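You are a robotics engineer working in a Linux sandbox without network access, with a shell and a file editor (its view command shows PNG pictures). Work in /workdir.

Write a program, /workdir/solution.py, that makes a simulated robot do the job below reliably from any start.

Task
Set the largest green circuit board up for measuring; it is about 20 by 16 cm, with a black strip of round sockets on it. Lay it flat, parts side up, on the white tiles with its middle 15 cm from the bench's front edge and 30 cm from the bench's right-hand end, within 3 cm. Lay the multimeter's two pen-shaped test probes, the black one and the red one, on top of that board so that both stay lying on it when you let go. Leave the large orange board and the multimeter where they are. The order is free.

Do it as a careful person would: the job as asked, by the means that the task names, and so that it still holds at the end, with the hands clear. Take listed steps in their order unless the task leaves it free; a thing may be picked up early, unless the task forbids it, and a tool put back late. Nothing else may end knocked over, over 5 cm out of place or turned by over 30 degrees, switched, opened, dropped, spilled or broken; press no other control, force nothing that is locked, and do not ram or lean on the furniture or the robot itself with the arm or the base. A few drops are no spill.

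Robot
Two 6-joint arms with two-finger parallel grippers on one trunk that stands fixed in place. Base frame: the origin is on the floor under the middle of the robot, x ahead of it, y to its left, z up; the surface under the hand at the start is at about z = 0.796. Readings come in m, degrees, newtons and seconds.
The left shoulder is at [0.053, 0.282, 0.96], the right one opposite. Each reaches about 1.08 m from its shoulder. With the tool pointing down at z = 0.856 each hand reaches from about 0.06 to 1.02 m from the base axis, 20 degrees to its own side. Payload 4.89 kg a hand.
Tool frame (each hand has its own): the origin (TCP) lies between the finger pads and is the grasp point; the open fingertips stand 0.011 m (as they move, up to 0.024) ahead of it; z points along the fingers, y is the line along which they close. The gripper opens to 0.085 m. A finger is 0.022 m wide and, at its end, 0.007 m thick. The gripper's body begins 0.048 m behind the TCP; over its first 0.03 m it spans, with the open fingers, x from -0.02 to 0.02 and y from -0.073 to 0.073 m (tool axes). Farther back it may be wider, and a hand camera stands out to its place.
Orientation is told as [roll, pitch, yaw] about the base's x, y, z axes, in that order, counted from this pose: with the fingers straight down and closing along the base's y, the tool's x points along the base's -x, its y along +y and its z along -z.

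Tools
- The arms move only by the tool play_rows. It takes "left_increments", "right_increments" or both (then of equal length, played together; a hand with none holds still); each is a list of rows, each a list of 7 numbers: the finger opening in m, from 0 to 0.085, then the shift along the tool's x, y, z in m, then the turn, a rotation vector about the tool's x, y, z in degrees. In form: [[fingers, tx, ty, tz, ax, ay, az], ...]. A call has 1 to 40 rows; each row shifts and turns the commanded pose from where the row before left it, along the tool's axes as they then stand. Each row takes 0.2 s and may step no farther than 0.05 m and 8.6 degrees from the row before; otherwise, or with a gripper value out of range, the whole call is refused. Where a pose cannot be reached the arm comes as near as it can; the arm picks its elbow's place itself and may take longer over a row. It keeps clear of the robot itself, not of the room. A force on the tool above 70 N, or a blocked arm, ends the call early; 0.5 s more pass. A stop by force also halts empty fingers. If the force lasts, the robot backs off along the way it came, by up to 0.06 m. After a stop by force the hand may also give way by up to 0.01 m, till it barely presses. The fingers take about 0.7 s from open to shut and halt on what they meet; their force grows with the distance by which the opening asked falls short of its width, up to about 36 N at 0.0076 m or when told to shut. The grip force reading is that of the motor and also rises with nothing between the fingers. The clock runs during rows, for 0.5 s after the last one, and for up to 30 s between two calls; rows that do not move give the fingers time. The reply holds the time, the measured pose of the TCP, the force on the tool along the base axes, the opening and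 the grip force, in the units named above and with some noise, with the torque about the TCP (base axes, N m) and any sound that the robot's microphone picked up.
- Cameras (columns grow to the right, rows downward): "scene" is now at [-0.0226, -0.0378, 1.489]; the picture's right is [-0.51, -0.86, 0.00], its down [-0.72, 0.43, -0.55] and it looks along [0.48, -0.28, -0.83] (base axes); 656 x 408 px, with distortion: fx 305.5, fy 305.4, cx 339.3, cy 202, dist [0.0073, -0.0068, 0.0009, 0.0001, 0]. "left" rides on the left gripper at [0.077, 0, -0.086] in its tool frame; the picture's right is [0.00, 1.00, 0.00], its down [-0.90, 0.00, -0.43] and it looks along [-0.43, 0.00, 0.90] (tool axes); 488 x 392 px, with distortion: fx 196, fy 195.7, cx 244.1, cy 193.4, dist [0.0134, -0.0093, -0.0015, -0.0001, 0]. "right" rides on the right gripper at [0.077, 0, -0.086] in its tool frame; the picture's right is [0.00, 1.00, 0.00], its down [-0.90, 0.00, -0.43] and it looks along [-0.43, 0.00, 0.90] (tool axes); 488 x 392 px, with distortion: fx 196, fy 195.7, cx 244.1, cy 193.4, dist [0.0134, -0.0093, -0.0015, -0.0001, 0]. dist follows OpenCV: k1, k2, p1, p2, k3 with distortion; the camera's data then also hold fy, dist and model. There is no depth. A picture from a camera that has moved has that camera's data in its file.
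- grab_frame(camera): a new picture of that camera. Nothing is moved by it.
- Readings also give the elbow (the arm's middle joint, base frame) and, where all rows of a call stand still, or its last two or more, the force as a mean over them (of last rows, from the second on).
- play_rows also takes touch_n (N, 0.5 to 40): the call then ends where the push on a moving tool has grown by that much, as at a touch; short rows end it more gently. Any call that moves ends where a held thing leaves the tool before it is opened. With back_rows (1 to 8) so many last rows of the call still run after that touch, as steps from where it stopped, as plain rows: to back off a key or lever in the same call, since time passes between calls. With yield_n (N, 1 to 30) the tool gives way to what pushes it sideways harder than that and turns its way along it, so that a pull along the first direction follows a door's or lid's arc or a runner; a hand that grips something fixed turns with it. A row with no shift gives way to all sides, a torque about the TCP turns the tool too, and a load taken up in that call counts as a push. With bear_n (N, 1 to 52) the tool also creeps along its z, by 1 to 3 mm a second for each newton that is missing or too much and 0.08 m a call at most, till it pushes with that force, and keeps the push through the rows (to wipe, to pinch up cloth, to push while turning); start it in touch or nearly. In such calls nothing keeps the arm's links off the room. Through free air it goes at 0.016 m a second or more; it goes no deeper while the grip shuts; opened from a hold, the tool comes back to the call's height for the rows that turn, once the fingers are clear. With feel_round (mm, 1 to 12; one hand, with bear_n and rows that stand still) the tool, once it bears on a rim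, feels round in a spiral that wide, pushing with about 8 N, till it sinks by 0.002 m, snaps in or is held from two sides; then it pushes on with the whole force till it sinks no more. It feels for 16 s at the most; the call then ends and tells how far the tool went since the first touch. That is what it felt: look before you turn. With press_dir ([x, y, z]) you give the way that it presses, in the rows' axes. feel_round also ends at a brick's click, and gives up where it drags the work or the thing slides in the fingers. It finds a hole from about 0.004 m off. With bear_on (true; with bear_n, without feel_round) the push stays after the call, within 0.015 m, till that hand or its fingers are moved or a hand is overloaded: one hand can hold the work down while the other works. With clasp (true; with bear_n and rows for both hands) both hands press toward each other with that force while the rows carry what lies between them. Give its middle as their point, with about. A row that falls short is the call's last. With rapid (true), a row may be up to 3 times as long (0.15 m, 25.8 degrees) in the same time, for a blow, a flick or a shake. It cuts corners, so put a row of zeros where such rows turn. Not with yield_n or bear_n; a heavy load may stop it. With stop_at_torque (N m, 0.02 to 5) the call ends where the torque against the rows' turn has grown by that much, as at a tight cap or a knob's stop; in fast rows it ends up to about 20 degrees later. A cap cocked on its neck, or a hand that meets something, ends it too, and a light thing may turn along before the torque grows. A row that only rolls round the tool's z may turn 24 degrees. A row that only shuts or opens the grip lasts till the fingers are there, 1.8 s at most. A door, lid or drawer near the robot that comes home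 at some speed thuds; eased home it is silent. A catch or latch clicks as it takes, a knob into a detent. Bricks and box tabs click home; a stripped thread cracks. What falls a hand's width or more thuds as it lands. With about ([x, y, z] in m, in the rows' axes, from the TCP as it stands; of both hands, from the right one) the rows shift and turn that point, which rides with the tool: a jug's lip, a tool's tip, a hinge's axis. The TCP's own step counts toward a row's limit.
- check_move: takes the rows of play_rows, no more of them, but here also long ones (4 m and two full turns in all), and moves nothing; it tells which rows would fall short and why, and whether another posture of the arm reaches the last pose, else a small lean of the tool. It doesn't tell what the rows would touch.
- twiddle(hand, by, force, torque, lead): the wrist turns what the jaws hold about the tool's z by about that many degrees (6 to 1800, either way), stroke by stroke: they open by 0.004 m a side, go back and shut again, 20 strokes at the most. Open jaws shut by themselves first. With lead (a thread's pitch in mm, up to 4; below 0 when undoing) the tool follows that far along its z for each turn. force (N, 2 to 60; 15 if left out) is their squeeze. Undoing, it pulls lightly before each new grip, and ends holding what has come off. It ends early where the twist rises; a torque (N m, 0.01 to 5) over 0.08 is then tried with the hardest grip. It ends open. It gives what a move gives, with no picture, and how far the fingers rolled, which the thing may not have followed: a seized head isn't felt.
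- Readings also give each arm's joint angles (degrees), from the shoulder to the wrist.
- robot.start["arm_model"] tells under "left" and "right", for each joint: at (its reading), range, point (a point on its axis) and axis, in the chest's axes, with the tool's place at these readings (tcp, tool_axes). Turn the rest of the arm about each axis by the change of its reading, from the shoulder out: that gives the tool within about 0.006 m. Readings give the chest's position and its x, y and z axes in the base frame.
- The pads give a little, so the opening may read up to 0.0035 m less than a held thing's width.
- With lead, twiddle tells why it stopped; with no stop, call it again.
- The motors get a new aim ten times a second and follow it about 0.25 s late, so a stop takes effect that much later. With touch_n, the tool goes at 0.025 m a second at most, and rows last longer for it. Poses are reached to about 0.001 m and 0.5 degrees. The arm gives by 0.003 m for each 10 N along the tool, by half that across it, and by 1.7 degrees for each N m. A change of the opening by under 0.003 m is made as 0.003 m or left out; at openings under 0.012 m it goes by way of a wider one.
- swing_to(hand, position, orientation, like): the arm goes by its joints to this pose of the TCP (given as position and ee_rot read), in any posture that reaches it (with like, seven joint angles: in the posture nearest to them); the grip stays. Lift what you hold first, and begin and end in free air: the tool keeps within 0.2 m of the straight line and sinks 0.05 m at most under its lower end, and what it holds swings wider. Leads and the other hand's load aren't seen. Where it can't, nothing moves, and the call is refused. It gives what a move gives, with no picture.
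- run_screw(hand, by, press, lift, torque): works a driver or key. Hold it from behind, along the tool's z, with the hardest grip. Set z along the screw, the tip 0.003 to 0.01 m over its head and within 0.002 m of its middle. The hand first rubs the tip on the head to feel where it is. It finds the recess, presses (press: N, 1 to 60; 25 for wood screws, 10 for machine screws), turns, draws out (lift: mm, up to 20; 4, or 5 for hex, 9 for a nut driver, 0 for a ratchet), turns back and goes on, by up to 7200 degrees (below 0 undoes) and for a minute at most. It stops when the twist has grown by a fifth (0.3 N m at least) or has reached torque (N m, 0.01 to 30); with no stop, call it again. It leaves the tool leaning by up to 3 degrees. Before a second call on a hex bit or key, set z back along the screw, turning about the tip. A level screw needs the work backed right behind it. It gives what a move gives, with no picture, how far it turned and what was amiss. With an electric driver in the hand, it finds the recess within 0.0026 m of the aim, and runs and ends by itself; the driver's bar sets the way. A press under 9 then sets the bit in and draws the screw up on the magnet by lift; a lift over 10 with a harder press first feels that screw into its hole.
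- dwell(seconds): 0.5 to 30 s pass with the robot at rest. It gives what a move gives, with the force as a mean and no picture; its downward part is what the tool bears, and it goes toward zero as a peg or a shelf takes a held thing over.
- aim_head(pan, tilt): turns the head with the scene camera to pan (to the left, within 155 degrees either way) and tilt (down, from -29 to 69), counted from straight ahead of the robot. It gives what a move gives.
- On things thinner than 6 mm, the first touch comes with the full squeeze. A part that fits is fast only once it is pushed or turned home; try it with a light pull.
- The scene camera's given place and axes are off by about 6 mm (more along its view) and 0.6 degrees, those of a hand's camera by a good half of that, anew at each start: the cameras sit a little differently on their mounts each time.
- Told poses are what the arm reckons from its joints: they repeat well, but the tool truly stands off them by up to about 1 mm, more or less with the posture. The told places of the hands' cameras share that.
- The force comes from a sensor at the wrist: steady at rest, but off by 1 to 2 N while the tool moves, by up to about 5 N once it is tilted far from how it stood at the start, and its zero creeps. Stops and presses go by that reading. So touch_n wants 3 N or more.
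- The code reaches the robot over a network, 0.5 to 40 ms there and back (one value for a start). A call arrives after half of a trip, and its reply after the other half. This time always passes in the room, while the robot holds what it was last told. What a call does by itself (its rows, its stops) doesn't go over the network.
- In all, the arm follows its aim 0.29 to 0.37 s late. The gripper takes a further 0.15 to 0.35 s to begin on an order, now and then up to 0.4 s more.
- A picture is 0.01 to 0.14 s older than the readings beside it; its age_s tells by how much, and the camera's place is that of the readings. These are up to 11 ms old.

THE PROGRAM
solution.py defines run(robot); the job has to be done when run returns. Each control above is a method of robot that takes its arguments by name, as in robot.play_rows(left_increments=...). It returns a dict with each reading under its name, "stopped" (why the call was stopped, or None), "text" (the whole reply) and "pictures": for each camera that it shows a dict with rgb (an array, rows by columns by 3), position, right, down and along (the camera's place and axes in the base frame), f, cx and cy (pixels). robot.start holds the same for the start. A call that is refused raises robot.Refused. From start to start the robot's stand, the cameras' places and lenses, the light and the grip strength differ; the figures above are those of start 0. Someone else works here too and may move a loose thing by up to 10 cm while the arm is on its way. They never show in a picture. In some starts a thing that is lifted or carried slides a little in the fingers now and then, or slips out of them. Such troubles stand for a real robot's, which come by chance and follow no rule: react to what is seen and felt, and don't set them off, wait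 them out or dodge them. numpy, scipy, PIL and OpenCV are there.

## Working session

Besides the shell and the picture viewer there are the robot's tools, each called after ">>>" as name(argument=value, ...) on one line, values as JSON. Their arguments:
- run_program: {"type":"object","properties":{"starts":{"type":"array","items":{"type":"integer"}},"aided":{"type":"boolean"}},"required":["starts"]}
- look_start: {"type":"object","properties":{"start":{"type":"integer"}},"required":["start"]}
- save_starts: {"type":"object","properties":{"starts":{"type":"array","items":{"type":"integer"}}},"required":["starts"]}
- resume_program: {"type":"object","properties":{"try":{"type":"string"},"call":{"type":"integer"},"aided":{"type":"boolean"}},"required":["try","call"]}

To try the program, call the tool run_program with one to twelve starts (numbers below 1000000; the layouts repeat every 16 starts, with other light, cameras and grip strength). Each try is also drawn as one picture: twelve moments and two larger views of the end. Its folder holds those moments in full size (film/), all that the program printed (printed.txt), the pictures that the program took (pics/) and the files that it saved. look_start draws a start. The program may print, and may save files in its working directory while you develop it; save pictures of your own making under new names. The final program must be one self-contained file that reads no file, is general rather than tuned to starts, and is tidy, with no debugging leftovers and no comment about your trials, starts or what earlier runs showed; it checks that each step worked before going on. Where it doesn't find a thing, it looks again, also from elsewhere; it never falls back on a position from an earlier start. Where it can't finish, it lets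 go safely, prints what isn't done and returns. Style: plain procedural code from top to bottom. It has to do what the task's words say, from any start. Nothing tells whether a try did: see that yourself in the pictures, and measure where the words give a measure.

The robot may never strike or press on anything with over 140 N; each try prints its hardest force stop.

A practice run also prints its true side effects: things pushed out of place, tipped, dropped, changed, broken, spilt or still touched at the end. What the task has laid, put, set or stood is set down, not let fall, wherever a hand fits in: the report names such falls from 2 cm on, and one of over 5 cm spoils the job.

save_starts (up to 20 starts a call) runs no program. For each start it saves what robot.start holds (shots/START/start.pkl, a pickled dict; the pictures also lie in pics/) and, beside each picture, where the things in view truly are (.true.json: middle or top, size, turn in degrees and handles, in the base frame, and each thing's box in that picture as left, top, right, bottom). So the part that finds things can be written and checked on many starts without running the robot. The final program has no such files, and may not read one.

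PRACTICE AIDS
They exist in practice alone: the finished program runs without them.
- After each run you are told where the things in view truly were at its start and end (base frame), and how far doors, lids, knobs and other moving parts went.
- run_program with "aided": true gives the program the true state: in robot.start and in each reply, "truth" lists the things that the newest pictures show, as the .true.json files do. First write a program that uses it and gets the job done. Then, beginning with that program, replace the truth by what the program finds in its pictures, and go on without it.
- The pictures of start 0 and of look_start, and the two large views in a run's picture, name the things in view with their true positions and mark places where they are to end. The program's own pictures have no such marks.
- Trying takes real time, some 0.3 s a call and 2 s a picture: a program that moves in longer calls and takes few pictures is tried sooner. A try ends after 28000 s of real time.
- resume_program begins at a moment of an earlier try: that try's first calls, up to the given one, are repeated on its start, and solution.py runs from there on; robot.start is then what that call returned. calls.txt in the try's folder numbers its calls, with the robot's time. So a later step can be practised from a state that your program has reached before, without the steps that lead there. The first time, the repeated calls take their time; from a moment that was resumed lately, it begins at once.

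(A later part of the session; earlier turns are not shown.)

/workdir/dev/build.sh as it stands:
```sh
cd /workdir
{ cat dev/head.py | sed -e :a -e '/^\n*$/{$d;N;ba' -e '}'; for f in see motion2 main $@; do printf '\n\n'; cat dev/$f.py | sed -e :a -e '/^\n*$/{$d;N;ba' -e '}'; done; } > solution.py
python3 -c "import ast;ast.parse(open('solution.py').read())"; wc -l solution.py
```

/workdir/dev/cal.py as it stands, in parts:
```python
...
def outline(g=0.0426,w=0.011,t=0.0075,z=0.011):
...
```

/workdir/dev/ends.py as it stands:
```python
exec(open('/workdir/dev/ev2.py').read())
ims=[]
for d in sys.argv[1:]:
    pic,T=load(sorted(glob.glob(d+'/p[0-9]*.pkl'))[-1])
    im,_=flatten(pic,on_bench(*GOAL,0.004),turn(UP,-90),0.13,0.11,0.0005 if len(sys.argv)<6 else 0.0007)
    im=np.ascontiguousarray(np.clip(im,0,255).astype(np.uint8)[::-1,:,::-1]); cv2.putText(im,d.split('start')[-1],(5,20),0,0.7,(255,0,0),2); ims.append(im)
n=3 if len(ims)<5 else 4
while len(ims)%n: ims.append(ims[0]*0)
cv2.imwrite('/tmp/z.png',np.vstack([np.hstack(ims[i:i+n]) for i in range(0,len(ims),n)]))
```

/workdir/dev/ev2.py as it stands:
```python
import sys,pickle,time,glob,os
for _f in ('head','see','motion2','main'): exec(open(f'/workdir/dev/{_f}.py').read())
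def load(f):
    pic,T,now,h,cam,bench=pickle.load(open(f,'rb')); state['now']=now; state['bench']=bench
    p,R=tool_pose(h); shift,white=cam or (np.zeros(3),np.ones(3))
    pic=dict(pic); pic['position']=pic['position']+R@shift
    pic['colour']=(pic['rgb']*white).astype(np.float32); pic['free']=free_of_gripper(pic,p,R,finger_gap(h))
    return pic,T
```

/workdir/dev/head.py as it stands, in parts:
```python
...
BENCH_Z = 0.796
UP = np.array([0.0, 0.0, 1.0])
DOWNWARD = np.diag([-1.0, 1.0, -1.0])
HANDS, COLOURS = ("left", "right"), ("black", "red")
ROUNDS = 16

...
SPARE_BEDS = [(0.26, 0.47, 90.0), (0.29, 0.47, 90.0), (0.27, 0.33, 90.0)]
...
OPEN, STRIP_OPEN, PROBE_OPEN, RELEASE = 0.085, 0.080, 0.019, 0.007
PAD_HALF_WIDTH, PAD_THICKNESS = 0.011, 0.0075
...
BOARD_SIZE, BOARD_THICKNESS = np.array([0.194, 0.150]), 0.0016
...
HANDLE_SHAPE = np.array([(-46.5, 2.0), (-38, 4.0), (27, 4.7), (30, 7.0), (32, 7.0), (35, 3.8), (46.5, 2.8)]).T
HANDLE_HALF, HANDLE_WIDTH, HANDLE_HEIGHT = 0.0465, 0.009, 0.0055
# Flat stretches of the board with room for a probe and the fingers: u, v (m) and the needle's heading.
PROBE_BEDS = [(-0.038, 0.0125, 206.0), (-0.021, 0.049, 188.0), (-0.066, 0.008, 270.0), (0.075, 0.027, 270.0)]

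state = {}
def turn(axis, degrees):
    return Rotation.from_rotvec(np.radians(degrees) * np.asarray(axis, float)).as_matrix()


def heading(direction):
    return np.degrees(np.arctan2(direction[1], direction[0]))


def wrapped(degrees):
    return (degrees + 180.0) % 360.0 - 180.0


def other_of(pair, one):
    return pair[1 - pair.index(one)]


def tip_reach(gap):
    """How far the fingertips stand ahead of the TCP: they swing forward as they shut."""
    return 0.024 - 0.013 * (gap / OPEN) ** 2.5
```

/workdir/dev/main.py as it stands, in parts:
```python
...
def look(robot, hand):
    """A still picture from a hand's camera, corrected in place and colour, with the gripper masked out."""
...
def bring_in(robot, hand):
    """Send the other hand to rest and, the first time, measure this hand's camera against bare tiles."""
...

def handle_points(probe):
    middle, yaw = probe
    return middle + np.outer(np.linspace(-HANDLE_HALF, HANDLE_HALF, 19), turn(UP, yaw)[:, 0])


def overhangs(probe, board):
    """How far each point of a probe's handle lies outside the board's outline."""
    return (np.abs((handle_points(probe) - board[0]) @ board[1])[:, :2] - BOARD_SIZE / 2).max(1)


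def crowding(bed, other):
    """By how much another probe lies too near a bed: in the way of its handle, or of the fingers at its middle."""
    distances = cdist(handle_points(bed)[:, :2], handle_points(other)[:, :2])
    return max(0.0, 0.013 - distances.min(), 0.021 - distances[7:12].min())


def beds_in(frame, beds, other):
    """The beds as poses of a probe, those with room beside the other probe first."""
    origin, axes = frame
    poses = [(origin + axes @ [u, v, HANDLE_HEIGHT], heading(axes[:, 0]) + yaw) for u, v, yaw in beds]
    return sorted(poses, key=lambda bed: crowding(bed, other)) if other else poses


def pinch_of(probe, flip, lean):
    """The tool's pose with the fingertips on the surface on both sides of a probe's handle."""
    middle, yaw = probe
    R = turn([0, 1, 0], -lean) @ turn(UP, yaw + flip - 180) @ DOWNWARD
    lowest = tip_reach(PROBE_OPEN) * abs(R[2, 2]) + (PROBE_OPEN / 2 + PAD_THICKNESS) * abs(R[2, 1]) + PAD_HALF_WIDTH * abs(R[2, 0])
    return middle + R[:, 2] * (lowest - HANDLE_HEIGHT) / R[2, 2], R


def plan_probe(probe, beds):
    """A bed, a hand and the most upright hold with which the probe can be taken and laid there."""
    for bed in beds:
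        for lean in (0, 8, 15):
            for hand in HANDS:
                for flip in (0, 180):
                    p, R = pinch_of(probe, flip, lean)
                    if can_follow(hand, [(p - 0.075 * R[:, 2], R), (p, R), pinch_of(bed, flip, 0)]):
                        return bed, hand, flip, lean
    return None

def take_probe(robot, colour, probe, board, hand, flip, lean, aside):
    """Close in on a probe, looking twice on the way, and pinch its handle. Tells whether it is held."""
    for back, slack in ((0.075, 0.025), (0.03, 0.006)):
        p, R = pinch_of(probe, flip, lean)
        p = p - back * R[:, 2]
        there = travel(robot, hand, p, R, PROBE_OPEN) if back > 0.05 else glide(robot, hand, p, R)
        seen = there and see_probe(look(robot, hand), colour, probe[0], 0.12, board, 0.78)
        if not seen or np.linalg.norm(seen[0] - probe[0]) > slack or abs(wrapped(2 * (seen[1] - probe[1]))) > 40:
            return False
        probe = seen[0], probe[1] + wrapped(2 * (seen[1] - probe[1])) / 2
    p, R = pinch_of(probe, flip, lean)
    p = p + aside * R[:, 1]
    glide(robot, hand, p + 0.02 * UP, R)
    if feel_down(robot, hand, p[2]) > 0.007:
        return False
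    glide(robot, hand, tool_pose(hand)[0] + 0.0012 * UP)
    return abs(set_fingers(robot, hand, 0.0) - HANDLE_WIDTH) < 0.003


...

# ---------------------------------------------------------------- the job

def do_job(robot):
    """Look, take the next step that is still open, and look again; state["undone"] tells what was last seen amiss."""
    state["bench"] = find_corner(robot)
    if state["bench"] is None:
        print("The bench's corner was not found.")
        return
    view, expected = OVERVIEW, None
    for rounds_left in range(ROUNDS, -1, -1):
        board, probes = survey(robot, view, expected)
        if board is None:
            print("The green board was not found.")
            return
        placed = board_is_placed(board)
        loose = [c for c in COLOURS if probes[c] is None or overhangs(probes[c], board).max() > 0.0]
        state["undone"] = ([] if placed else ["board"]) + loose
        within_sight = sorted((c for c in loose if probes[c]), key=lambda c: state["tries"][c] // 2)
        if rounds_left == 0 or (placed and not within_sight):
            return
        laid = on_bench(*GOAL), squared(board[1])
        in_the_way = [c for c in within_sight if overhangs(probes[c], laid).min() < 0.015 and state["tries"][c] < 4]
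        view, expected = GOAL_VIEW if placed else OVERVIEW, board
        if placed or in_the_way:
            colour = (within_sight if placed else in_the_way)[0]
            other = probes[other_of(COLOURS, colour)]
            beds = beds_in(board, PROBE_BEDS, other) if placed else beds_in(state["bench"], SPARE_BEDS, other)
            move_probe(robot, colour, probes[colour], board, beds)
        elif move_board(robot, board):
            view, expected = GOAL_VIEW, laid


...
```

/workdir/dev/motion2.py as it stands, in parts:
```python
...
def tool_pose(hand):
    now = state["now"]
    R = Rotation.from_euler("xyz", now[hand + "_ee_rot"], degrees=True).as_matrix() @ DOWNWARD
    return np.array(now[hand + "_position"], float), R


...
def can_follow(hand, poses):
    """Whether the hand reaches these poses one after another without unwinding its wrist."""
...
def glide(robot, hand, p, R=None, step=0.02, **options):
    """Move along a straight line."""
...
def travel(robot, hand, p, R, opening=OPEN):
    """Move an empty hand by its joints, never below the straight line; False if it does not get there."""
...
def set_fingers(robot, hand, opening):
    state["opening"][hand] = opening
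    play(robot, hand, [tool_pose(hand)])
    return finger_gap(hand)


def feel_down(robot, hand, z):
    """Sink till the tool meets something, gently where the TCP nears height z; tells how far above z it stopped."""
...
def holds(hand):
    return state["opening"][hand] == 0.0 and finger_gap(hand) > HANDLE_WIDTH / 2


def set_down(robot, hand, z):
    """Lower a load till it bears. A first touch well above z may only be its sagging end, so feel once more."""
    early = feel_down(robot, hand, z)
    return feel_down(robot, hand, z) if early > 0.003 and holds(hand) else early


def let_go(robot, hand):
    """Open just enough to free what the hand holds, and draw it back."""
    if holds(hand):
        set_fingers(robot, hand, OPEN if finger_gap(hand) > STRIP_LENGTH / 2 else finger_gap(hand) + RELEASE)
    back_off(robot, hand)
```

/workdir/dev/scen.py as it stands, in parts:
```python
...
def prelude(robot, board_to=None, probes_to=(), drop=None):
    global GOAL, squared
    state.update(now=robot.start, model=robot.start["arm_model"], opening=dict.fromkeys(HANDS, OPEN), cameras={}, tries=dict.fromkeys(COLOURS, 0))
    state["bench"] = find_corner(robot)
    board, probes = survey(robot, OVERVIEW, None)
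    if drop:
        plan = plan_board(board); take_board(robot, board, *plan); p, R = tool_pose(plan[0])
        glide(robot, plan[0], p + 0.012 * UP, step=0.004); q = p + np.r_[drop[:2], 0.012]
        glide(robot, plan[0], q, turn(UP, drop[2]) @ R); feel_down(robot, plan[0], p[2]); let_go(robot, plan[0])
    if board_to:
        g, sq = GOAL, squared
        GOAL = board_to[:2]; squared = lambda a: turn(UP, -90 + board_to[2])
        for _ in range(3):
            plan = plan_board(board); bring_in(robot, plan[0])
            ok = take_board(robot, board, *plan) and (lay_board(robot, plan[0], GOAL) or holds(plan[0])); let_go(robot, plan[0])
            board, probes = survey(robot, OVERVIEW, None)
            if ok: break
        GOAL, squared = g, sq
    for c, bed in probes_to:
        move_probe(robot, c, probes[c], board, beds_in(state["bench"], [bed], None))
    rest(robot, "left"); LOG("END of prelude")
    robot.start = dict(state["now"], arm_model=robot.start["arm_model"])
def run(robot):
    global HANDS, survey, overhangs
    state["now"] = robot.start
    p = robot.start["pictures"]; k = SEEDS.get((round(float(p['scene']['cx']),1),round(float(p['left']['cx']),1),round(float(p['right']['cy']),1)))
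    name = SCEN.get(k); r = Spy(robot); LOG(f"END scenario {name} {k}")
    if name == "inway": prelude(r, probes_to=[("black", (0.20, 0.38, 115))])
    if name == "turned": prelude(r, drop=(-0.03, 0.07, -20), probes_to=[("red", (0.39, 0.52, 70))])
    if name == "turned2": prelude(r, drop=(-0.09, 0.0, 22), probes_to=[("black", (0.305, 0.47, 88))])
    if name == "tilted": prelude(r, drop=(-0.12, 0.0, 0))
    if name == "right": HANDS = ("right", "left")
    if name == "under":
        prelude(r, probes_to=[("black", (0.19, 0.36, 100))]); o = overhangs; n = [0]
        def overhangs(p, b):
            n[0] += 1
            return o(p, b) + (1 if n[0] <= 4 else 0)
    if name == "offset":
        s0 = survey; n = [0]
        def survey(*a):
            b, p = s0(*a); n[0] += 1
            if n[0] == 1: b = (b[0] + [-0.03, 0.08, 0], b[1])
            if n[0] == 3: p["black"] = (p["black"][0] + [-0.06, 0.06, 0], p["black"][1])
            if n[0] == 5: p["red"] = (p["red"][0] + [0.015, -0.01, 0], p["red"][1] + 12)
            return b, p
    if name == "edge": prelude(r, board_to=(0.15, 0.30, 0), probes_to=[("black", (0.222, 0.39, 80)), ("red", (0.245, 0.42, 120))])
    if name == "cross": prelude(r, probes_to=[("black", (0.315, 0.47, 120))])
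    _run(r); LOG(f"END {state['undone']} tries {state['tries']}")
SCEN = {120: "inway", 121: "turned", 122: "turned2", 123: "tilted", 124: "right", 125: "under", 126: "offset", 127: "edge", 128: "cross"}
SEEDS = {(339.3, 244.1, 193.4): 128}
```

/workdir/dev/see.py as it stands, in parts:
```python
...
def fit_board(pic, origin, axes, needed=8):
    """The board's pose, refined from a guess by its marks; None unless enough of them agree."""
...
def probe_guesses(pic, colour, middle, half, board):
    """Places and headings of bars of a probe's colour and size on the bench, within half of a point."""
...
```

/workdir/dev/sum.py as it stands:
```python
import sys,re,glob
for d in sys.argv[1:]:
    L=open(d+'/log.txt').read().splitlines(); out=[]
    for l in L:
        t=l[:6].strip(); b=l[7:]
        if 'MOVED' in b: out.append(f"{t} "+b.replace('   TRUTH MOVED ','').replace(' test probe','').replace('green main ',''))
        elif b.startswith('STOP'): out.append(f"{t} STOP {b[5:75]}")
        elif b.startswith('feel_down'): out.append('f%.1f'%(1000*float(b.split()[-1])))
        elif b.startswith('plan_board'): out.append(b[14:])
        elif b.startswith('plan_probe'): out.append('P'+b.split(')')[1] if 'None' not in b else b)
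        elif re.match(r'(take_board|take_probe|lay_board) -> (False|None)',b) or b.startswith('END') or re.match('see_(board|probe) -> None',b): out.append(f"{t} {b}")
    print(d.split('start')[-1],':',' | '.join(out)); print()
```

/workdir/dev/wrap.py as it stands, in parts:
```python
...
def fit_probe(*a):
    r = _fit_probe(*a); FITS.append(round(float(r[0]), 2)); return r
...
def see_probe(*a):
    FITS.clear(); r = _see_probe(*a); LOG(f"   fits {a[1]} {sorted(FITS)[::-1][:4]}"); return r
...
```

View /tmp/z.png

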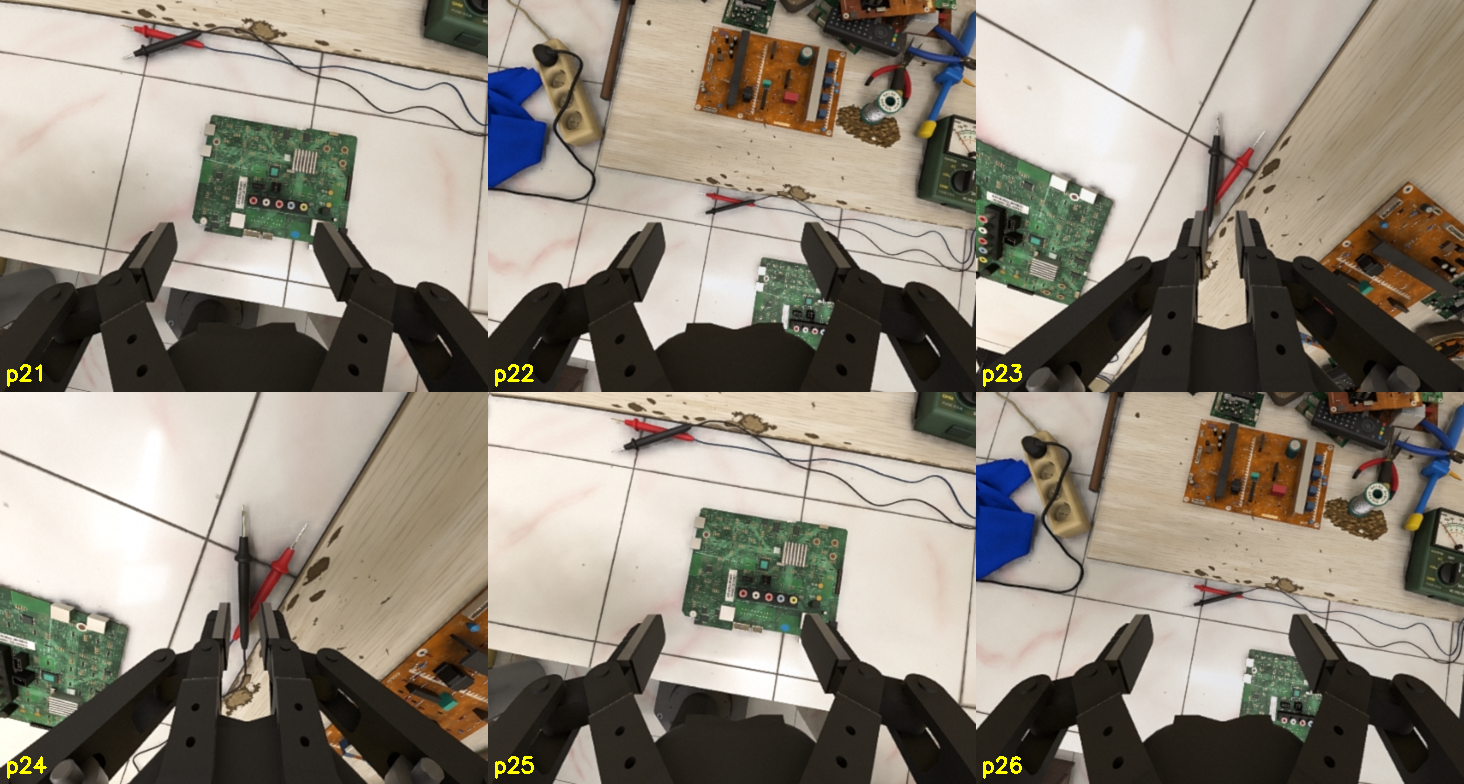

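```bash
cd /workdir; python3 - <<'E'
s=open('dev/main.py').read()
i=s.index('def handle_points'); j=s.index('# ---------------------------------------------------------------- the job')
s=s[:i]+'''def handle_points(probe):
    middle, yaw = probe
    return middle + np.outer(STATIONS, turn(UP, yaw)[:, 0])


def overhangs(probe, board):
    """How far each point of a probe's handle lies outside the board's outline."""
    return (np.abs((handle_points(probe) - board[0]) @ board[1])[:, :2] - BOARD_SIZE / 2).max(1)


def clearances(probe, other):
    """How far each point of a probe's handle lies from the other probe's handle."""
    if other is None:
        return np.ones(len(STATIONS))
    return cdist(handle_points(probe)[:, :2], handle_points(other)[:, :2]).min(1)


def finger_room(probe, other, along):
    """The room to spare between the other probe and the fingers, if they pinch so far from the handle's middle."""
    return clearances(probe, other)[abs(STATIONS - along) < PAD_HALF_WIDTH].min() - PROBE_OPEN / 2 - PAD_THICKNESS - HANDLE_WIDTH / 2


def pinch_point(probe, other):
    """Where to pinch a handle: clear of the other probe, else where it lies across it; None if they lie side by side."""
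    for along in (0.0, -0.01, 0.01, -0.02, -0.03):
        if finger_room(probe, other, along) > 0:
            return along
    apart = np.where((STATIONS > -0.032) & (STATIONS < 0.016), clearances(probe, other), 1.0)
    return STATIONS[apart.argmin()] if apart.min() < HANDLE_WIDTH / 2 else None


def beds_in(frame, beds, other):
    """The beds as poses of a probe, those with room beside the other probe first."""
    origin, axes = frame
    poses = [(origin + axes @ [u, v, HANDLE_HEIGHT], heading(axes[:, 0]) + yaw) for u, v, yaw in beds]
    return sorted(poses, key=lambda bed: -min(0.0, finger_room(bed, other, 0.0), clearances(bed, other).min() - 0.013))


def pinch_of(probe, flip, lean, along=0.0):
    """The tool's pose with the fingertips on the surface on both sides of a probe's handle."""
    middle, yaw = probe
    R = turn([0, 1, 0], -lean) @ turn(UP, yaw + flip - 180) @ DOWNWARD
    lowest = np.abs(R[2]) @ [PAD_HALF_WIDTH, PROBE_OPEN / 2 + PAD_THICKNESS, tip_reach(PROBE_OPEN)]
    return middle + along * turn(UP, yaw)[:, 0] + R[:, 2] * (lowest - HANDLE_HEIGHT) / R[2, 2], R


def plan_probe(probe, beds):
    """A bed, a hand and the most upright hold with which the probe can be taken and laid there."""
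    for bed in beds:
        for lean in (0, 8, 15):
            for hand in HANDS:
                for flip in (0, 180):
                    p, R = pinch_of(probe, flip, lean)
                    if can_follow(hand, [(p - 0.075 * R[:, 2], R), (p, R), pinch_of(bed, flip, 0)]):
                        return bed, hand, flip, lean
    return None


def close_in_on_probe(robot, colour, probe, board, hand, flip, lean):
    """Bring the hand over a probe, looking twice on the way. Gives its pose as last seen; None if it is not there."""
    for back, slack in ((0.075, 0.025), (0.03, 0.007)):
        p, R = pinch_of(probe, flip, lean)
        place = p - back * R[:, 2]
        there = travel(robot, hand, place, R, PROBE_OPEN) if back > 0.05 else glide(robot, hand, place, R)
        seen = there and see_probe(look(robot, hand), colour, probe[0], 0.12, board, 0.78)
        if not seen:
            return None
        turned = wrapped(2 * (seen[1] - probe[1])) / 2
        if np.linalg.norm(seen[0] - probe[0]) > slack or abs(turned) > 20:
            return None
        probe = seen[0], probe[1] + turned
    return probe


def pinch_probe(robot, hand, p, R):
    """Feel for the surface on both sides of a handle and shut the fingers just above it. Tells whether it is held."""
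    glide(robot, hand, p + 0.025 * UP, R)
    if set_down(robot, hand, p[2]) > 0.013:
        return False
    glide(robot, hand, tool_pose(hand)[0] + 0.0012 * UP)
    return abs(set_fingers(robot, hand, 0.0) - HANDLE_WIDTH) < 0.003


def slide_probe(robot, hand, probe, p, R):
    """Draw a probe back toward its lead under the shut fingertips, out from beside the other one."""
    state["opening"][hand] = 0.0
    glide(robot, hand, p + 0.025 * UP, R, step=0.002)
    if abs(feel_down(robot, hand, p[2] + HANDLE_WIDTH)) < 0.005:
        glide(robot, hand, tool_pose(hand)[0] - 0.07 * turn(UP, probe[1])[:, 0], step=0.005, bear_n=4.0)


def move_probe(robot, colour, probes, board, beds):
    """Take a probe and lay it on the first of the beds within reach; later tries pinch a little to one side."""
    probe, other = probes[colour], probes[other_of(COLOURS, colour)]
    aside = (0.0, 0.0, 0.0025, -0.0025)[state["tries"][colour] % 4]
    state["tries"][colour] += 1
    plan = plan_probe(probe, beds_in(*beds, other))
    if plan is None:
        return
    bed, hand, flip, lean = plan
    bring_in(robot, hand)
    probe = close_in_on_probe(robot, colour, probe, board, hand, flip, lean)
    if probe is None:
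        return
    along = pinch_point(probe, other)
    p, R = pinch_of(probe, flip, lean, along or 0.0)
    if along is None:
        slide_probe(robot, hand, probe, p, R)
    elif pinch_probe(robot, hand, p + aside * R[:, 1], R):
        p, R = pinch_of(bed, flip, 0, along)
        lifted = tool_pose(hand)[0] + 0.025 * UP
        glide(robot, hand, lifted, step=0.008)
        if holds(hand):
            glide(robot, hand, np.r_[p[:2], lifted[2]], R)
        if holds(hand):
            set_down(robot, hand, p[2] + 0.002)
    let_go(robot, hand)


'''+s[j:]
s=s.replace("if set_down(robot, hand, p[2]) > 0.013:","if feel_down(robot, hand, p[2]) > 0.013:")
i=s.index('        if placed or in_the_way:'); j=s.index('        elif move_board')
s=s[:i]+'''        if placed:
            move_probe(robot, within_sight[0], probes, board, (board, PROBE_BEDS))
        elif in_the_way:
            move_probe(robot, in_the_way[0], probes, board, (state["bench"], SPARE_BEDS))
'''+s[j:]
open('dev/main.py','w').write(s)
h=open('dev/head.py').read()
h=h.replace("HANDLE_HALF, HANDLE_WIDTH, HANDLE_HEIGHT = 0.0465, 0.009, 0.0055\n","HANDLE_HALF, HANDLE_WIDTH, HANDLE_HEIGHT = 0.0465, 0.009, 0.0055\nSTATIONS = np.linspace(-HANDLE_HALF, HANDLE_HALF, 31)\n").replace("ROUNDS = 16","ROUNDS = 20")
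open('dev/head.py','w').write(h)
w=open('dev/wrap.py').read().replace("take_probe","close_in_on_probe pinch_point pinch_probe slide_probe")
open('dev/wrap.py','w').write(w)
w=open('dev/sum.py').read().replace("take_probe","close_in_on_probe|pinch_probe|slide_probe").replace("        elif b.startswith('plan_board')","        elif b.startswith('pinch_point') and '0.0000' not in b: out.append('along'+b[14:])\n        elif b.startswith('plan_board')")
open('dev/sum.py','w').write(w)

import pickle, numpy as np
T={}
for k in range(120,129):
    p=pickle.load(open(f'shots/{k}/start.pkl','rb'))['pictures']
    T[k]=[round(float(v),1) for c in ('left','right','scene') for v in p[c]['rgb'].reshape(-1,3).mean(0)]
s=open('dev/scen.py').read()
i=s.index('    p = robot.start["pictures"]; k ='); j=s.index('    name = SCEN')
s=s[:i]+'''    p = robot.start["pictures"]; m = np.array([v for c in ('left','right','scene') for v in p[c]['rgb'].reshape(-1,3).mean(0)])
    k = min(SEEDS, key=lambda k: np.abs(m - SEEDS[k]).sum())
'''+s[j:s.index('SEEDS = {')]+f"SEEDS = {T}\n"
s=s.replace('move_probe(robot, c, probes[c], board, beds_in(state["bench"], [bed], None))','move_probe(robot, c, probes, board, (state["bench"], [bed]))')
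s=s.replace('("black", (0.305, 0.47, 88))','("black", (0.303, 0.47, 87))')
open('dev/scen.py','w').write(s)
print(T)
E
sh dev/build.sh wrap scen
```

```text
{120: [140.2, 132.1, 121.6, 155.4, 146.3, 134.0, 176.3, 161.8, 144.2], 121: [165.8, 162.7, 158.8, 135.3, 129.3, 121.2, 161.8, 153.7, 143.0], 122: [140.6, 133.6, 124.5, 139.4, 135.2, 127.0, 156.1, 152.7, 140.6], 123: [160.2, 154.8, 143.0, 157.2, 147.0, 135.9, 141.5, 141.3, 131.5], 124: [160.9, 147.6, 133.3, 169.7, 159.8, 147.7, 175.3, 168.6, 153.5], 125: [152.5, 141.6, 132.1, 145.9, 138.1, 129.1, 136.6, 136.8, 127.7], 126: [152.1, 141.7, 130.6, 152.6, 147.7, 138.6, 183.9, 171.2, 148.9], 127: [156.4, 149.9, 146.0, 137.8, 135.8, 131.5, 145.4, 141.8, 139.6], 128: [151.3, 138.6, 130.4, 118.4, 114.4, 108.1, 176.1, 171.3, 157.9]}
984 solution.py
```

>>> run_program(starts=[121,122,124,128], aided=true)

```text
start 121: the program ran to its end; ended at 301 s after 177 calls; force stops 0; side effects: none; picture: runs/012_start121/film.png
truly, at the start (base frame, m): green main board middle [0.95, -0.02, 0.834], turned -93.0 degrees; tiled bench top [0.838, 0.305, 0.796], turned -90.0 degrees; black test probe middle [0.683, 0.051, 0.802], turned 91.0 degrees; red test probe middle [0.719, 0.036, 0.802], turned 87.0 degrees; black test lead middle [0.688, -0.258, 0.799]; blue test lead middle [0.715, -0.263, 0.799]; cream power strip middle [0.859, 0.353, 0.813], turned -147.0 degrees; soldering iron cord middle [0.723, 0.502, 0.805]; blue rag middle [0.779, 0.48, 0.81], its own corners [[0.81, 0.542, 0.797], [0.895, 0.424, 0.817], [0.792, 0.455, 0.834], [0.676, 0.586, 0.8]], 27% lying open; multimeter range dial middle [0.813, -0.353, 0.838], turned to 0.0 degrees (shut -120.0, open 80.0); soldering iron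 plug middle [0.912, 0.383, 0.823], turned -147.0 degrees
truly, at the end (base frame, m): green main board middle [0.546, -0.145, 0.805], turned -89.0 degrees; black test probe middle [0.555, -0.1, 0.805], turned 117.0 degrees; red test probe middle [0.562, -0.22, 0.805], turned -179.0 degrees; soldering iron cord middle [0.723, 0.502, 0.805]; black test lead middle [0.679, -0.311, 0.8]; blue test lead middle [0.692, -0.285, 0.8]; blue rag middle [0.779, 0.48, 0.81], its own corners [[0.81, 0.542, 0.797], [0.895, 0.424, 0.817], [0.792, 0.455, 0.834], [0.676, 0.586, 0.8]], 27% lying open; multimeter range dial middle [0.813, -0.353, 0.838], turned to 0.0 degrees (shut -120.0, open 80.0); multimeter zero knob middle [0.837, -0.396, 0.838], turned to -60.0 degrees (shut -90.0, open 90.0); phone middle [0.578, -0.888, 0.849], turned -31.0 degrees; blackened glass fuse middle [0.755, 0.699, 0.799], turned -91.0 degrees; green multimeter middle [0.851, -0.37, 0.819], turned -96.0 degrees
truly, parts that move: multimeter range dial turns from -120 (shut) to 80 (open) degrees: 0 at the start, 0 to 0 on the way, 0 at the end; multimeter zero knob turns from -90 (shut) to 90 (open) degrees: -60 at the start, -60 to -60 on the way, -60 at the end; desoldering pump plunger slides from 0 (shut) to 85 (open) mm: -0 at the start, -0 to -0 on the way, -0 at the end; round remote key slides from 0 (shut) to 1 (open) mm: -0 at the start, -0 to -0 on the way, -0 at the end; red long-nose pliers handle turns from 0 (shut) to 18 (open) degrees: 18 at the start, 18 to 18 on the way, 18 at the end; blue remote key slides from 0 (shut) to 1 (open) mm: -0 at the start, -0 to -0 on the way, -0 at the end; yellow remote key slides from 0 (shut) to 1 (open) mm: -0 at the start, -0 to -0 on the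 way, -0 at the end; green remote key slides from 0 (shut) to 1 (open) mm: -0 at the start, -0 to -0 on the way, -0 at the end
The board lies at its place with both probes on it.

start 122: the program ran to its end; ended at 385 s after 237 calls; force stops 0; side effects: none; picture: runs/012_start122/film.png
truly, at the start (base frame, m): green main board middle [1.0, 0.03, 0.834], turned -93.0 degrees; tiled bench top [0.888, 0.355, 0.796], turned -90.0 degrees; black test probe middle [0.733, 0.101, 0.802], turned 91.0 degrees; red test probe middle [0.769, 0.086, 0.802], turned 87.0 degrees; black test lead middle [0.738, -0.208, 0.799]; blue test lead middle [0.765, -0.213, 0.799]; multimeter range dial middle [0.863, -0.303, 0.838], turned to 0.0 degrees (shut -120.0, open 80.0)
truly, at the end (base frame, m): green main board middle [0.598, -0.088, 0.805], turned -90.0 degrees; black test probe middle [0.609, -0.043, 0.806], turned 112.0 degrees; red test probe middle [0.645, -0.054, 0.805], turned 106.0 degrees; phone middle [0.628, -0.838, 0.849], turned -31.0 degrees; soldering iron cord middle [0.773, 0.552, 0.805]; black test lead middle [0.724, -0.264, 0.799]; blue test lead middle [0.744, -0.261, 0.799]; blue rag middle [0.829, 0.53, 0.81], its own corners [[0.86, 0.592, 0.797], [0.945, 0.474, 0.817], [0.842, 0.505, 0.834], [0.726, 0.636, 0.8]], 27% lying open
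truly, parts that move: multimeter range dial turns from -120 (shut) to 80 (open) degrees: 0 at the start, 0 to 0 on the way, 0 at the end; multimeter zero knob turns from -90 (shut) to 90 (open) degrees: -60 at the start, -60 to -60 on the way, -60 at the end; round remote key slides from 0 (shut) to 1 (open) mm: -0 at the start, -0 to -0 on the way, -0 at the end; red long-nose pliers handle turns from 0 (shut) to 18 (open) degrees: 18 at the start, 18 to 18 on the way, 18 at the end; blue remote key slides from 0 (shut) to 1 (open) mm: -0 at the start, -0 to -0 on the way, -0 at the end; yellow remote key slides from 0 (shut) to 1 (open) mm: -0 at the start, -0 to -0 on the way, -0 at the end; green remote key slides from 0 (shut) to 1 (open) mm: -0 at the start, -0 to -0 on the way, -0 at the end; red remote key slides from 0 (shut) to 1 (open) mm: -0 at the start, -0 to -0 on the way, -0 at the end
The board lies at its place with both probes on it.

start 124: the program ran to its end; ended at 556 s after 306 calls; force stops 0; side effects: none; picture: runs/012_start124/film.png
truly, at the start (base frame, m): green main board middle [1.0, 0.03, 0.834], turned -93.0 degrees; tiled bench top [0.888, 0.355, 0.796], turned -90.0 degrees; black test probe middle [0.733, 0.101, 0.802], turned 91.0 degrees; red test probe middle [0.769, 0.086, 0.802], turned 87.0 degrees; black test lead middle [0.738, -0.208, 0.799]; blue test lead middle [0.765, -0.213, 0.799]; multimeter range dial middle [0.863, -0.303, 0.838], turned to 0.0 degrees (shut -120.0, open 80.0)
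truly, at the end (base frame, m): green main board middle [0.597, -0.088, 0.805], turned -90.0 degrees; black test probe middle [0.606, -0.042, 0.805], turned 116.0 degrees; red test probe middle [0.612, -0.165, 0.805], turned 180.0 degrees; phone middle [0.628, -0.838, 0.849], turned -31.0 degrees; soldering iron cord middle [0.773, 0.552, 0.805]; black test lead middle [0.732, -0.256, 0.8]; blue test lead middle [0.758, -0.266, 0.799]; blue rag middle [0.829, 0.53, 0.81], its own corners [[0.86, 0.592, 0.797], [0.945, 0.474, 0.817], [0.842, 0.505, 0.834], [0.726, 0.636, 0.8]], 27% lying open
truly, parts that move: multimeter range dial turns from -120 (shut) to 80 (open) degrees: 0 at the start, 0 to 0 on the way, 0 at the end; multimeter zero knob turns from -90 (shut) to 90 (open) degrees: -60 at the start, -60 to -60 on the way, -60 at the end; round remote key slides from 0 (shut) to 1 (open) mm: -0 at the start, -0 to -0 on the way, -0 at the end; red long-nose pliers handle turns from 0 (shut) to 18 (open) degrees: 18 at the start, 18 to 18 on the way, 18 at the end; blue remote key slides from 0 (shut) to 1 (open) mm: -0 at the start, -0 to -0 on the way, -0 at the end; yellow remote key slides from 0 (shut) to 1 (open) mm: -0 at the start, -0 to -0 on the way, -0 at the end; green remote key slides from 0 (shut) to 1 (open) mm: -0 at the start, -0 to -0 on the way, -0 at the end; desoldering pump plunger slides from 0 (shut) to 85 (open) mm: -0 at the start, -0 to -0 on the way, -0 at the end
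The board lies at its place with both probes on it.

start 128: the program ran to its end; ended at 209 s after 134 calls; force stops 0; side effects: none; picture: runs/012_start128/film.png
truly, at the start (base frame, m): green main board middle [0.95, -0.02, 0.834], turned -93.0 degrees; tiled bench top [0.838, 0.305, 0.796], turned -90.0 degrees; black test probe middle [0.683, 0.051, 0.802], turned 91.0 degrees; red test probe middle [0.719, 0.036, 0.802], turned 87.0 degrees; black test lead middle [0.688, -0.258, 0.799]; blue test lead middle [0.715, -0.263, 0.799]; multimeter range dial middle [0.813, -0.353, 0.838], turned to 0.0 degrees (shut -120.0, open 80.0); multimeter zero knob middle [0.838, -0.396, 0.838], turned to -60.0 degrees (shut -90.0, open 90.0); cream power strip middle [0.859, 0.353, 0.813], turned -147.0 degrees; green multimeter middle [0.851, -0.37, 0.819], turned -96.0 degrees; blue rag middle [0.779, 0.48, 0.81], its own corners [[0.81, 0.542, 0.797], [0.894, 0.424, 0.817], [0.792, 0.455, 0.834], [0.675, 0.586, 0.8]], 27% lying open; soldering iron cord middle [0.723, 0.503, 0.805]; soldering iron plug middle [0.912, 0.384, 0.823], turned -147.0 degrees; desoldering pump plunger middle [0.939, -0.311, 0.817], slid to -0.0 (shut 0.0, open 0.085); solder spool middle [0.921, -0.195, 0.822], turned -65.0 degrees
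truly, at the end (base frame, m): green main board middle [0.543, -0.142, 0.805], turned -90.0 degrees; tiled bench top [0.838, 0.305, 0.796], turned -90.0 degrees; black test probe middle [0.55, -0.095, 0.806], turned 117.0 degrees; red test probe middle [0.589, -0.111, 0.805], turned 98.0 degrees; soldering iron cord middle [0.723, 0.503, 0.805]; black test lead middle [0.677, -0.306, 0.799]; blue test lead middle [0.701, -0.313, 0.799]; blue rag middle [0.779, 0.48, 0.81], its own corners [[0.81, 0.542, 0.797], [0.894, 0.424, 0.817], [0.792, 0.455, 0.834], [0.675, 0.586, 0.8]], 27% lying open; multimeter range dial middle [0.813, -0.353, 0.838], turned to 0.0 degrees (shut -120.0, open 80.0); multimeter zero knob middle [0.838, -0.396, 0.838], turned to -60.0 degrees (shut -90.0, open 90.0); phone middle [0.578, -0.888, 0.849], turned -31.0 degrees; blackened glass fuse middle [0.755, 0.699, 0.799], turned -91.0 degrees; green multimeter middle [0.851, -0.37, 0.819], turned -96.0 degrees; clear glass fuse middle [0.777, 0.704, 0.799], turned -83.0 degrees
truly, parts that move: multimeter range dial turns from -120 (shut) to 80 (open) degrees: 0 at the start, 0 to 0 on the way, 0 at the end; multimeter zero knob turns from -90 (shut) to 90 (open) degrees: -60 at the start, -60 to -60 on the way, -60 at the end; desoldering pump plunger slides from 0 (shut) to 85 (open) mm: -0 at the start, -0 to -0 on the way, -0 at the end; red long-nose pliers handle turns from 0 (shut) to 18 (open) degrees: 18 at the start, 18 to 18 on the way, 18 at the end; round remote key slides from 0 (shut) to 1 (open) mm: -0 at the start, -0 to -0 on the way, -0 at the end; blue remote key slides from 0 (shut) to 1 (open) mm: -0 at the start, -0 to -0 on the way, -0 at the end; yellow remote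 key slides from 0 (shut) to 1 (open) mm: -0 at the start, -0 to -0 on the way, -0 at the end; green remote key slides from 0 (shut) to 1 (open) mm: -0 at the start, -0 to -0 on the way, -0 at the end
The board lies at its place with both probes on it.
```

```bash
cd /workdir; python3 dev/sum.py runs/012_* | sed 's/ yaw / y/g; s/ tilt / t/g; s/see_probe -> None/noP/g' | cut -c1-1500; python3 dev/ends.py runs/012_*;  grep -h "camera_shift" runs/012_start124/log.txt; grep "fits black" runs/012_start124/log.txt | awk '{print $4 $5 $6}' | tr -d '[' | paste -sd' '
```

```text
121 : 0.0 END scenario turned 121 | (left,90,30) | f0.8 | f0.1 | P,left,0,0 | 57.9 board [0.93, 0.018, 0.834] y-105.0 t0 | f0.2 | f3.7 | f3.7 | 83.8 END of prelude | 87.1 red [0.789, 0.084, 0.806] y70.0 t2 | (right,90,30) | f0.9 | f0.5 | 174.6 board [0.546, -0.145, 0.805] y-89.0 t0 | 174.6 noP | P,left,0,0 | f0.2 | f1.2 | 212.9 black [0.555, -0.101, 0.805] y116.0 t2 | 212.9 noP | P,left,0,0 | f4.4 | f0.5 | 256.5 red [0.563, -0.221, 0.805] y-180.0 t5 | P,left,0,0 | f5.4 | f2.2 | 300.8 END [] tries {'black': 1, 'red': 2}

122 : 0.0 END scenario turned2 122 | (left,90,30) | f0.4 | f-0.8 | P,left,0,0 | 55.5 board [0.905, 0.038, 0.829] y-72.0 t12 | f1.1 | f2.8 | 80.1 END of prelude | 83.3 black [0.751, 0.089, 0.802] y86.0 t2 | (left,90,30) | f0.9 | f1.1 | 148.8 board [0.598, -0.088, 0.805] y-90.0 t0 | P,left,0,0 | along 0.0100 | f10.6 | 163.1 pinch_probe -> False | P,left,0,0 | along None | f2.2 | 187.9 slide_probe -> None | 194.7 black [0.75, 0.035, 0.802] y85.0 t18 | P,left,0,0 | along None | f2.2 | 212.5 slide_probe -> None | 219.3 red [0.768, 0.034, 0.802] y85.0 t18 | P,left,0,0 | along None | f2.2 | 237.2 slide_probe -> None | 244.5 red [0.765, -0.01, 0.802] y83.0 t18 | P,left,0,0 | f11.4 | 258.9 pinch_probe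 -> False | P,left,0,0 | f3.5 | f4.0 | f4.0 | 299.5 black [0.607, -0.044, 0.806] y116.0 t19 | P,left,0,0 | f1.3 | f0.3 | 338.4 red [0.618, -0.164, 0.805] y-179.0 t18 | P,left,0,0 | f6.8 | f3.3 | f3.3 | 377.5 black [0.609, -0.043, 0.806] y112.0 t50 | 377.5 red [0.645, -0.054, 0.805] y106.0 t18 | 385.0 END [] tries {'black': 4, 'red': 4}

124 : 0.0 END scenario right 124 | (left,90,30) | f1.0 | f0.5 | 94.2 board [0.597, -0.088, 0.805] y-90.0 t0 | P,right,0,0 | f0.7 | f2.6 | 138.8 black [0.606, -0.042, 0.805] y116.0 t3 | P,right,0,0 | f0.6 | f1.7 | 184.4 red [0.615, -0.167, 0.805] y-179.0 t18 | P,right,0,0 | f6.5 | f4.8 | f4.8 | 220.3 red [0.614, -0.164, 0.805] y-180.0 t18 | P,right,0,0 | f3.4 | f1.5 | P,right,0,0 | f6.6 | f4.7 | f4.7 | P,right,0,0 | f3.6 | f1.5 | P,right,0,0 | f3.6 | f1.5 | P,right,0,0 | f3.5 | f1.7 | P,right,0,0 | f6.3 | f5.1 | f5.1 | P,right,0,0 | f3.6 | f1.7 | P,right,0,0 | f3.6 | f3.2 | f3.2 | P,right,0,0 | f3.6 | f1.5 | 555.9 END [] tries {'black': 1, 'red': 11}

128 : 0.0 END scenario cross 128 | P,left,0,0 | f0.7 | f8.6 | f8.6 | 58.1 END of prelude | 61.4 black [0.703, 0.034, 0.806] y116.0 t20 | (left,90,30) | f1.1 | f0.5 | 127.7 board [0.543, -0.142, 0.805] y-90.0 t0 | 127.7 noP | P,left,0,0 | along -0.0217 | f7.3 | f9.0 | f8.0 | 168.1 black [0.548, -0.096, 0.807] y117.0 t18 | 168.1 red [0.716, 0.035, 0.802] y88.0 t2 | P,left,0,0 | f0.6 | f2.5 | 201.6 red [0.589, -0.111, 0.805] y98.0 t6 | 209.0 END [] tries {'black': 1, 'red': 1}

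  20.0 camera_shift -> ([ 0.0001 -0.0002  0.    ],0.3516)
  39.3 camera_shift -> ([-0.0002 -0.0001  0.0084],0.4218)
0.98,0.97,0.75, 0.96,0.95,0.81, 0.96,0.93,0.75, 0.92,0.89,0.58, 0.88,0.85,0.66, 0.87,0.84,0.74, 0.87,0.85,0.74, 0.87,0.85,0.74, 0.87,0.84,0.76, 0.88,0.85,0.68, 0.88,0.85,0.74, 0.87,0.85,0.75, 0.88,0.85,0.76, 0.88,0.85,0.76, 0.87,0.85,0.76, 0.87,0.84,0.69,
```

View /tmp/z.png

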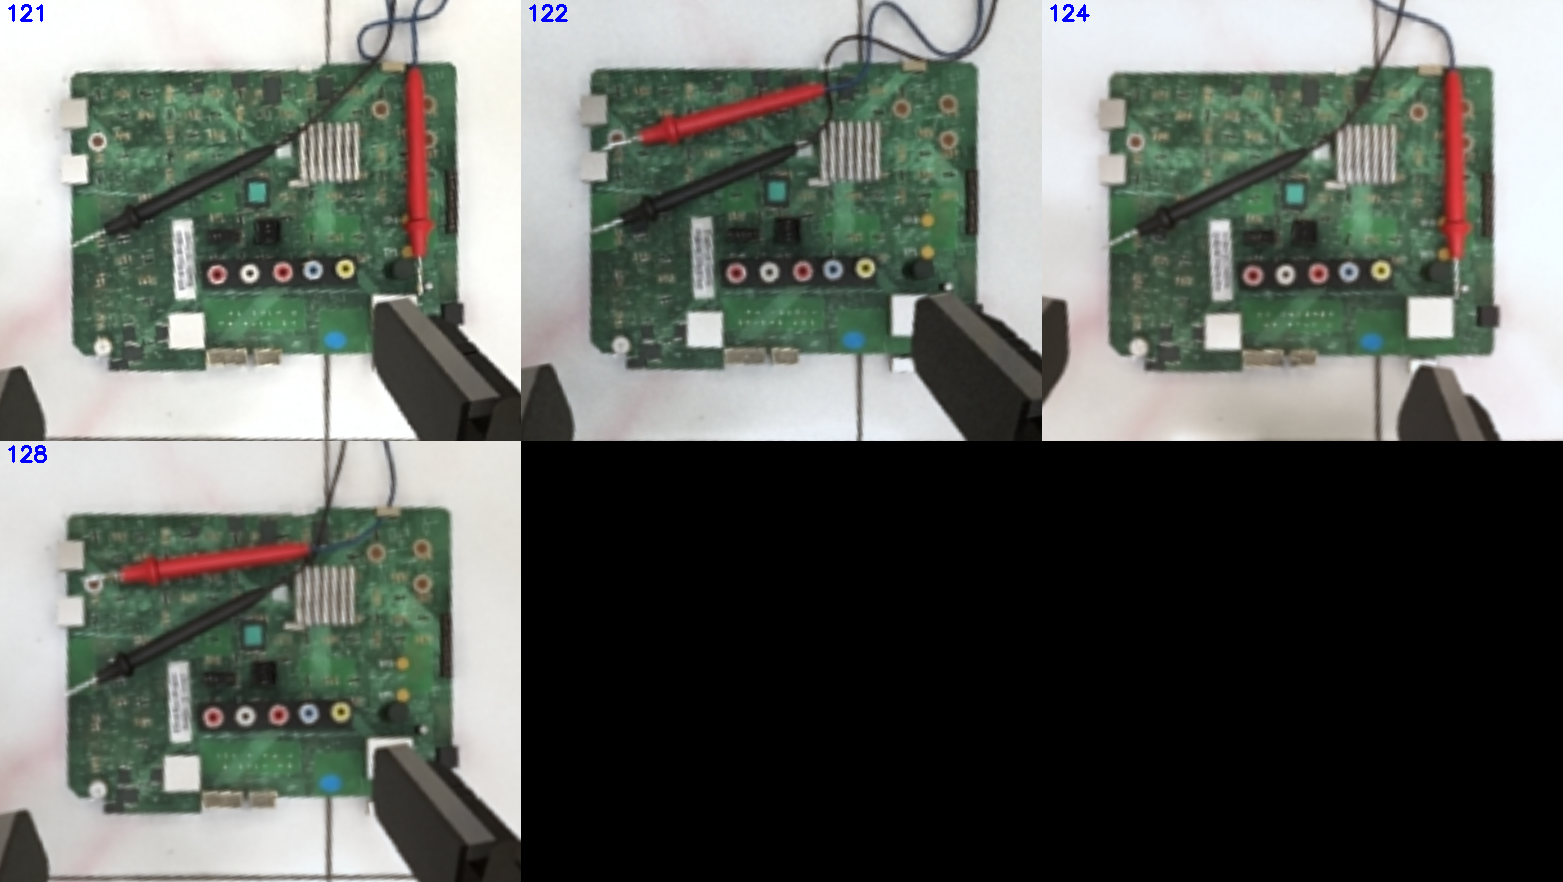

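```bash
cd /workdir; cat > dev/t3.py <<'E'
exec(open('/workdir/dev/ev2.py').read())
import multiprocessing as mp
cv2.setNumThreads(1)
def one(f):
    pic,T=load(f)
    if state['bench'] is None or state['now']['left_finger_gap']<0.08 or state['now']['right_finger_gap']<0.08 or 'green main board' not in T: return []
    t=T['green main board']; B=fit_board(pic,np.array(t['centre'])-[0,0,0.0078],turn(UP,t['yaw']))
    if pic['position'][2]<1.03: return []
    out=[]
    for c in COLOURS:
        tp=T.get(c+' test probe')
        if not tp: continue
        g=np.array(tp['centre'])-0.0095*turn(UP,tp['yaw'])[:,0]
        mid=np.r_[pic['position'][:2]+[0.08,0],BENCH_Z+HANDLE_HEIGHT]
        for p,y in probe_guesses(pic,c,mid,0.33,B):
            s,m,a=max((fit_probe(pic,c,p,y+k) for k in (0,180)),key=lambda x:x[0])
            d=(m-g)@turn(UP,tp['yaw']); on=bool(B) and overhangs((m,a),B).max()<0.004
            kind='true' if np.hypot(*d[:2])<0.012 else 'part' if abs(d[1])<0.012 and abs(d[0])<0.07 else 'false'
            out.append((c,kind,on,s,f))
    return out
if __name__=='__main__':
    F=[f for d in sys.argv[1:] for f in sorted(glob.glob(d+'/p[0-9]*.pkl'))[:45]]
    R=sum(mp.Pool(2).map(one,F,4),[])
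    for c in COLOURS:
      for kind in ('true','part','false'):
        for on in (True,False):
            v=sorted((r[3],r[4][5:]) for r in R if r[:3]==(c,kind,on))
            if v: print(c,kind,'on' if on else 'off',len(v),np.round(np.percentile([x[0] for x in v],[0,5,50,95,100]),3),v[0][1] if kind=='true' else v[-1][1])
E
OMP_NUM_THREADS=1 python3 dev/t3.py runs/008_* runs/009_* runs/012_*
```

```text
black true on 51 [0.595 0.643 0.89  0.929 0.941] 009_start107/p17.pkl
black true off 89 [0.53  0.642 0.956 0.976 0.981] 009_start108/p14.pkl
black part on 7 [0.33  0.337 0.407 0.52  0.532] 012_start121/p28.pkl
black part off 5 [0.    0.    0.    0.467 0.474] 012_start124/p24.pkl
black false on 135 [0.477 0.494 0.641 0.781 0.796] 009_start109/p14.pkl
black false off 532 [0.    0.522 0.681 0.801 0.88 ] 009_start107/p05.pkl
red true on 73 [0.505 0.516 0.699 0.981 0.981] 012_start124/p33.pkl
red true off 170 [0.    0.533 0.687 0.983 0.988] 012_start128/p09.pkl
red part on 10 [0.    0.    0.377 0.636 0.664] 012_start121/p35.pkl
red part off 77 [0.137 0.205 0.339 0.503 0.689] 012_start122/p04.pkl
red false on 94 [0.533 0.552 0.665 0.683 0.707] 012_start122/p14.pkl
red false off 90 [0.062 0.105 0.572 0.718 0.738] 009_start108/p05.pkl
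```

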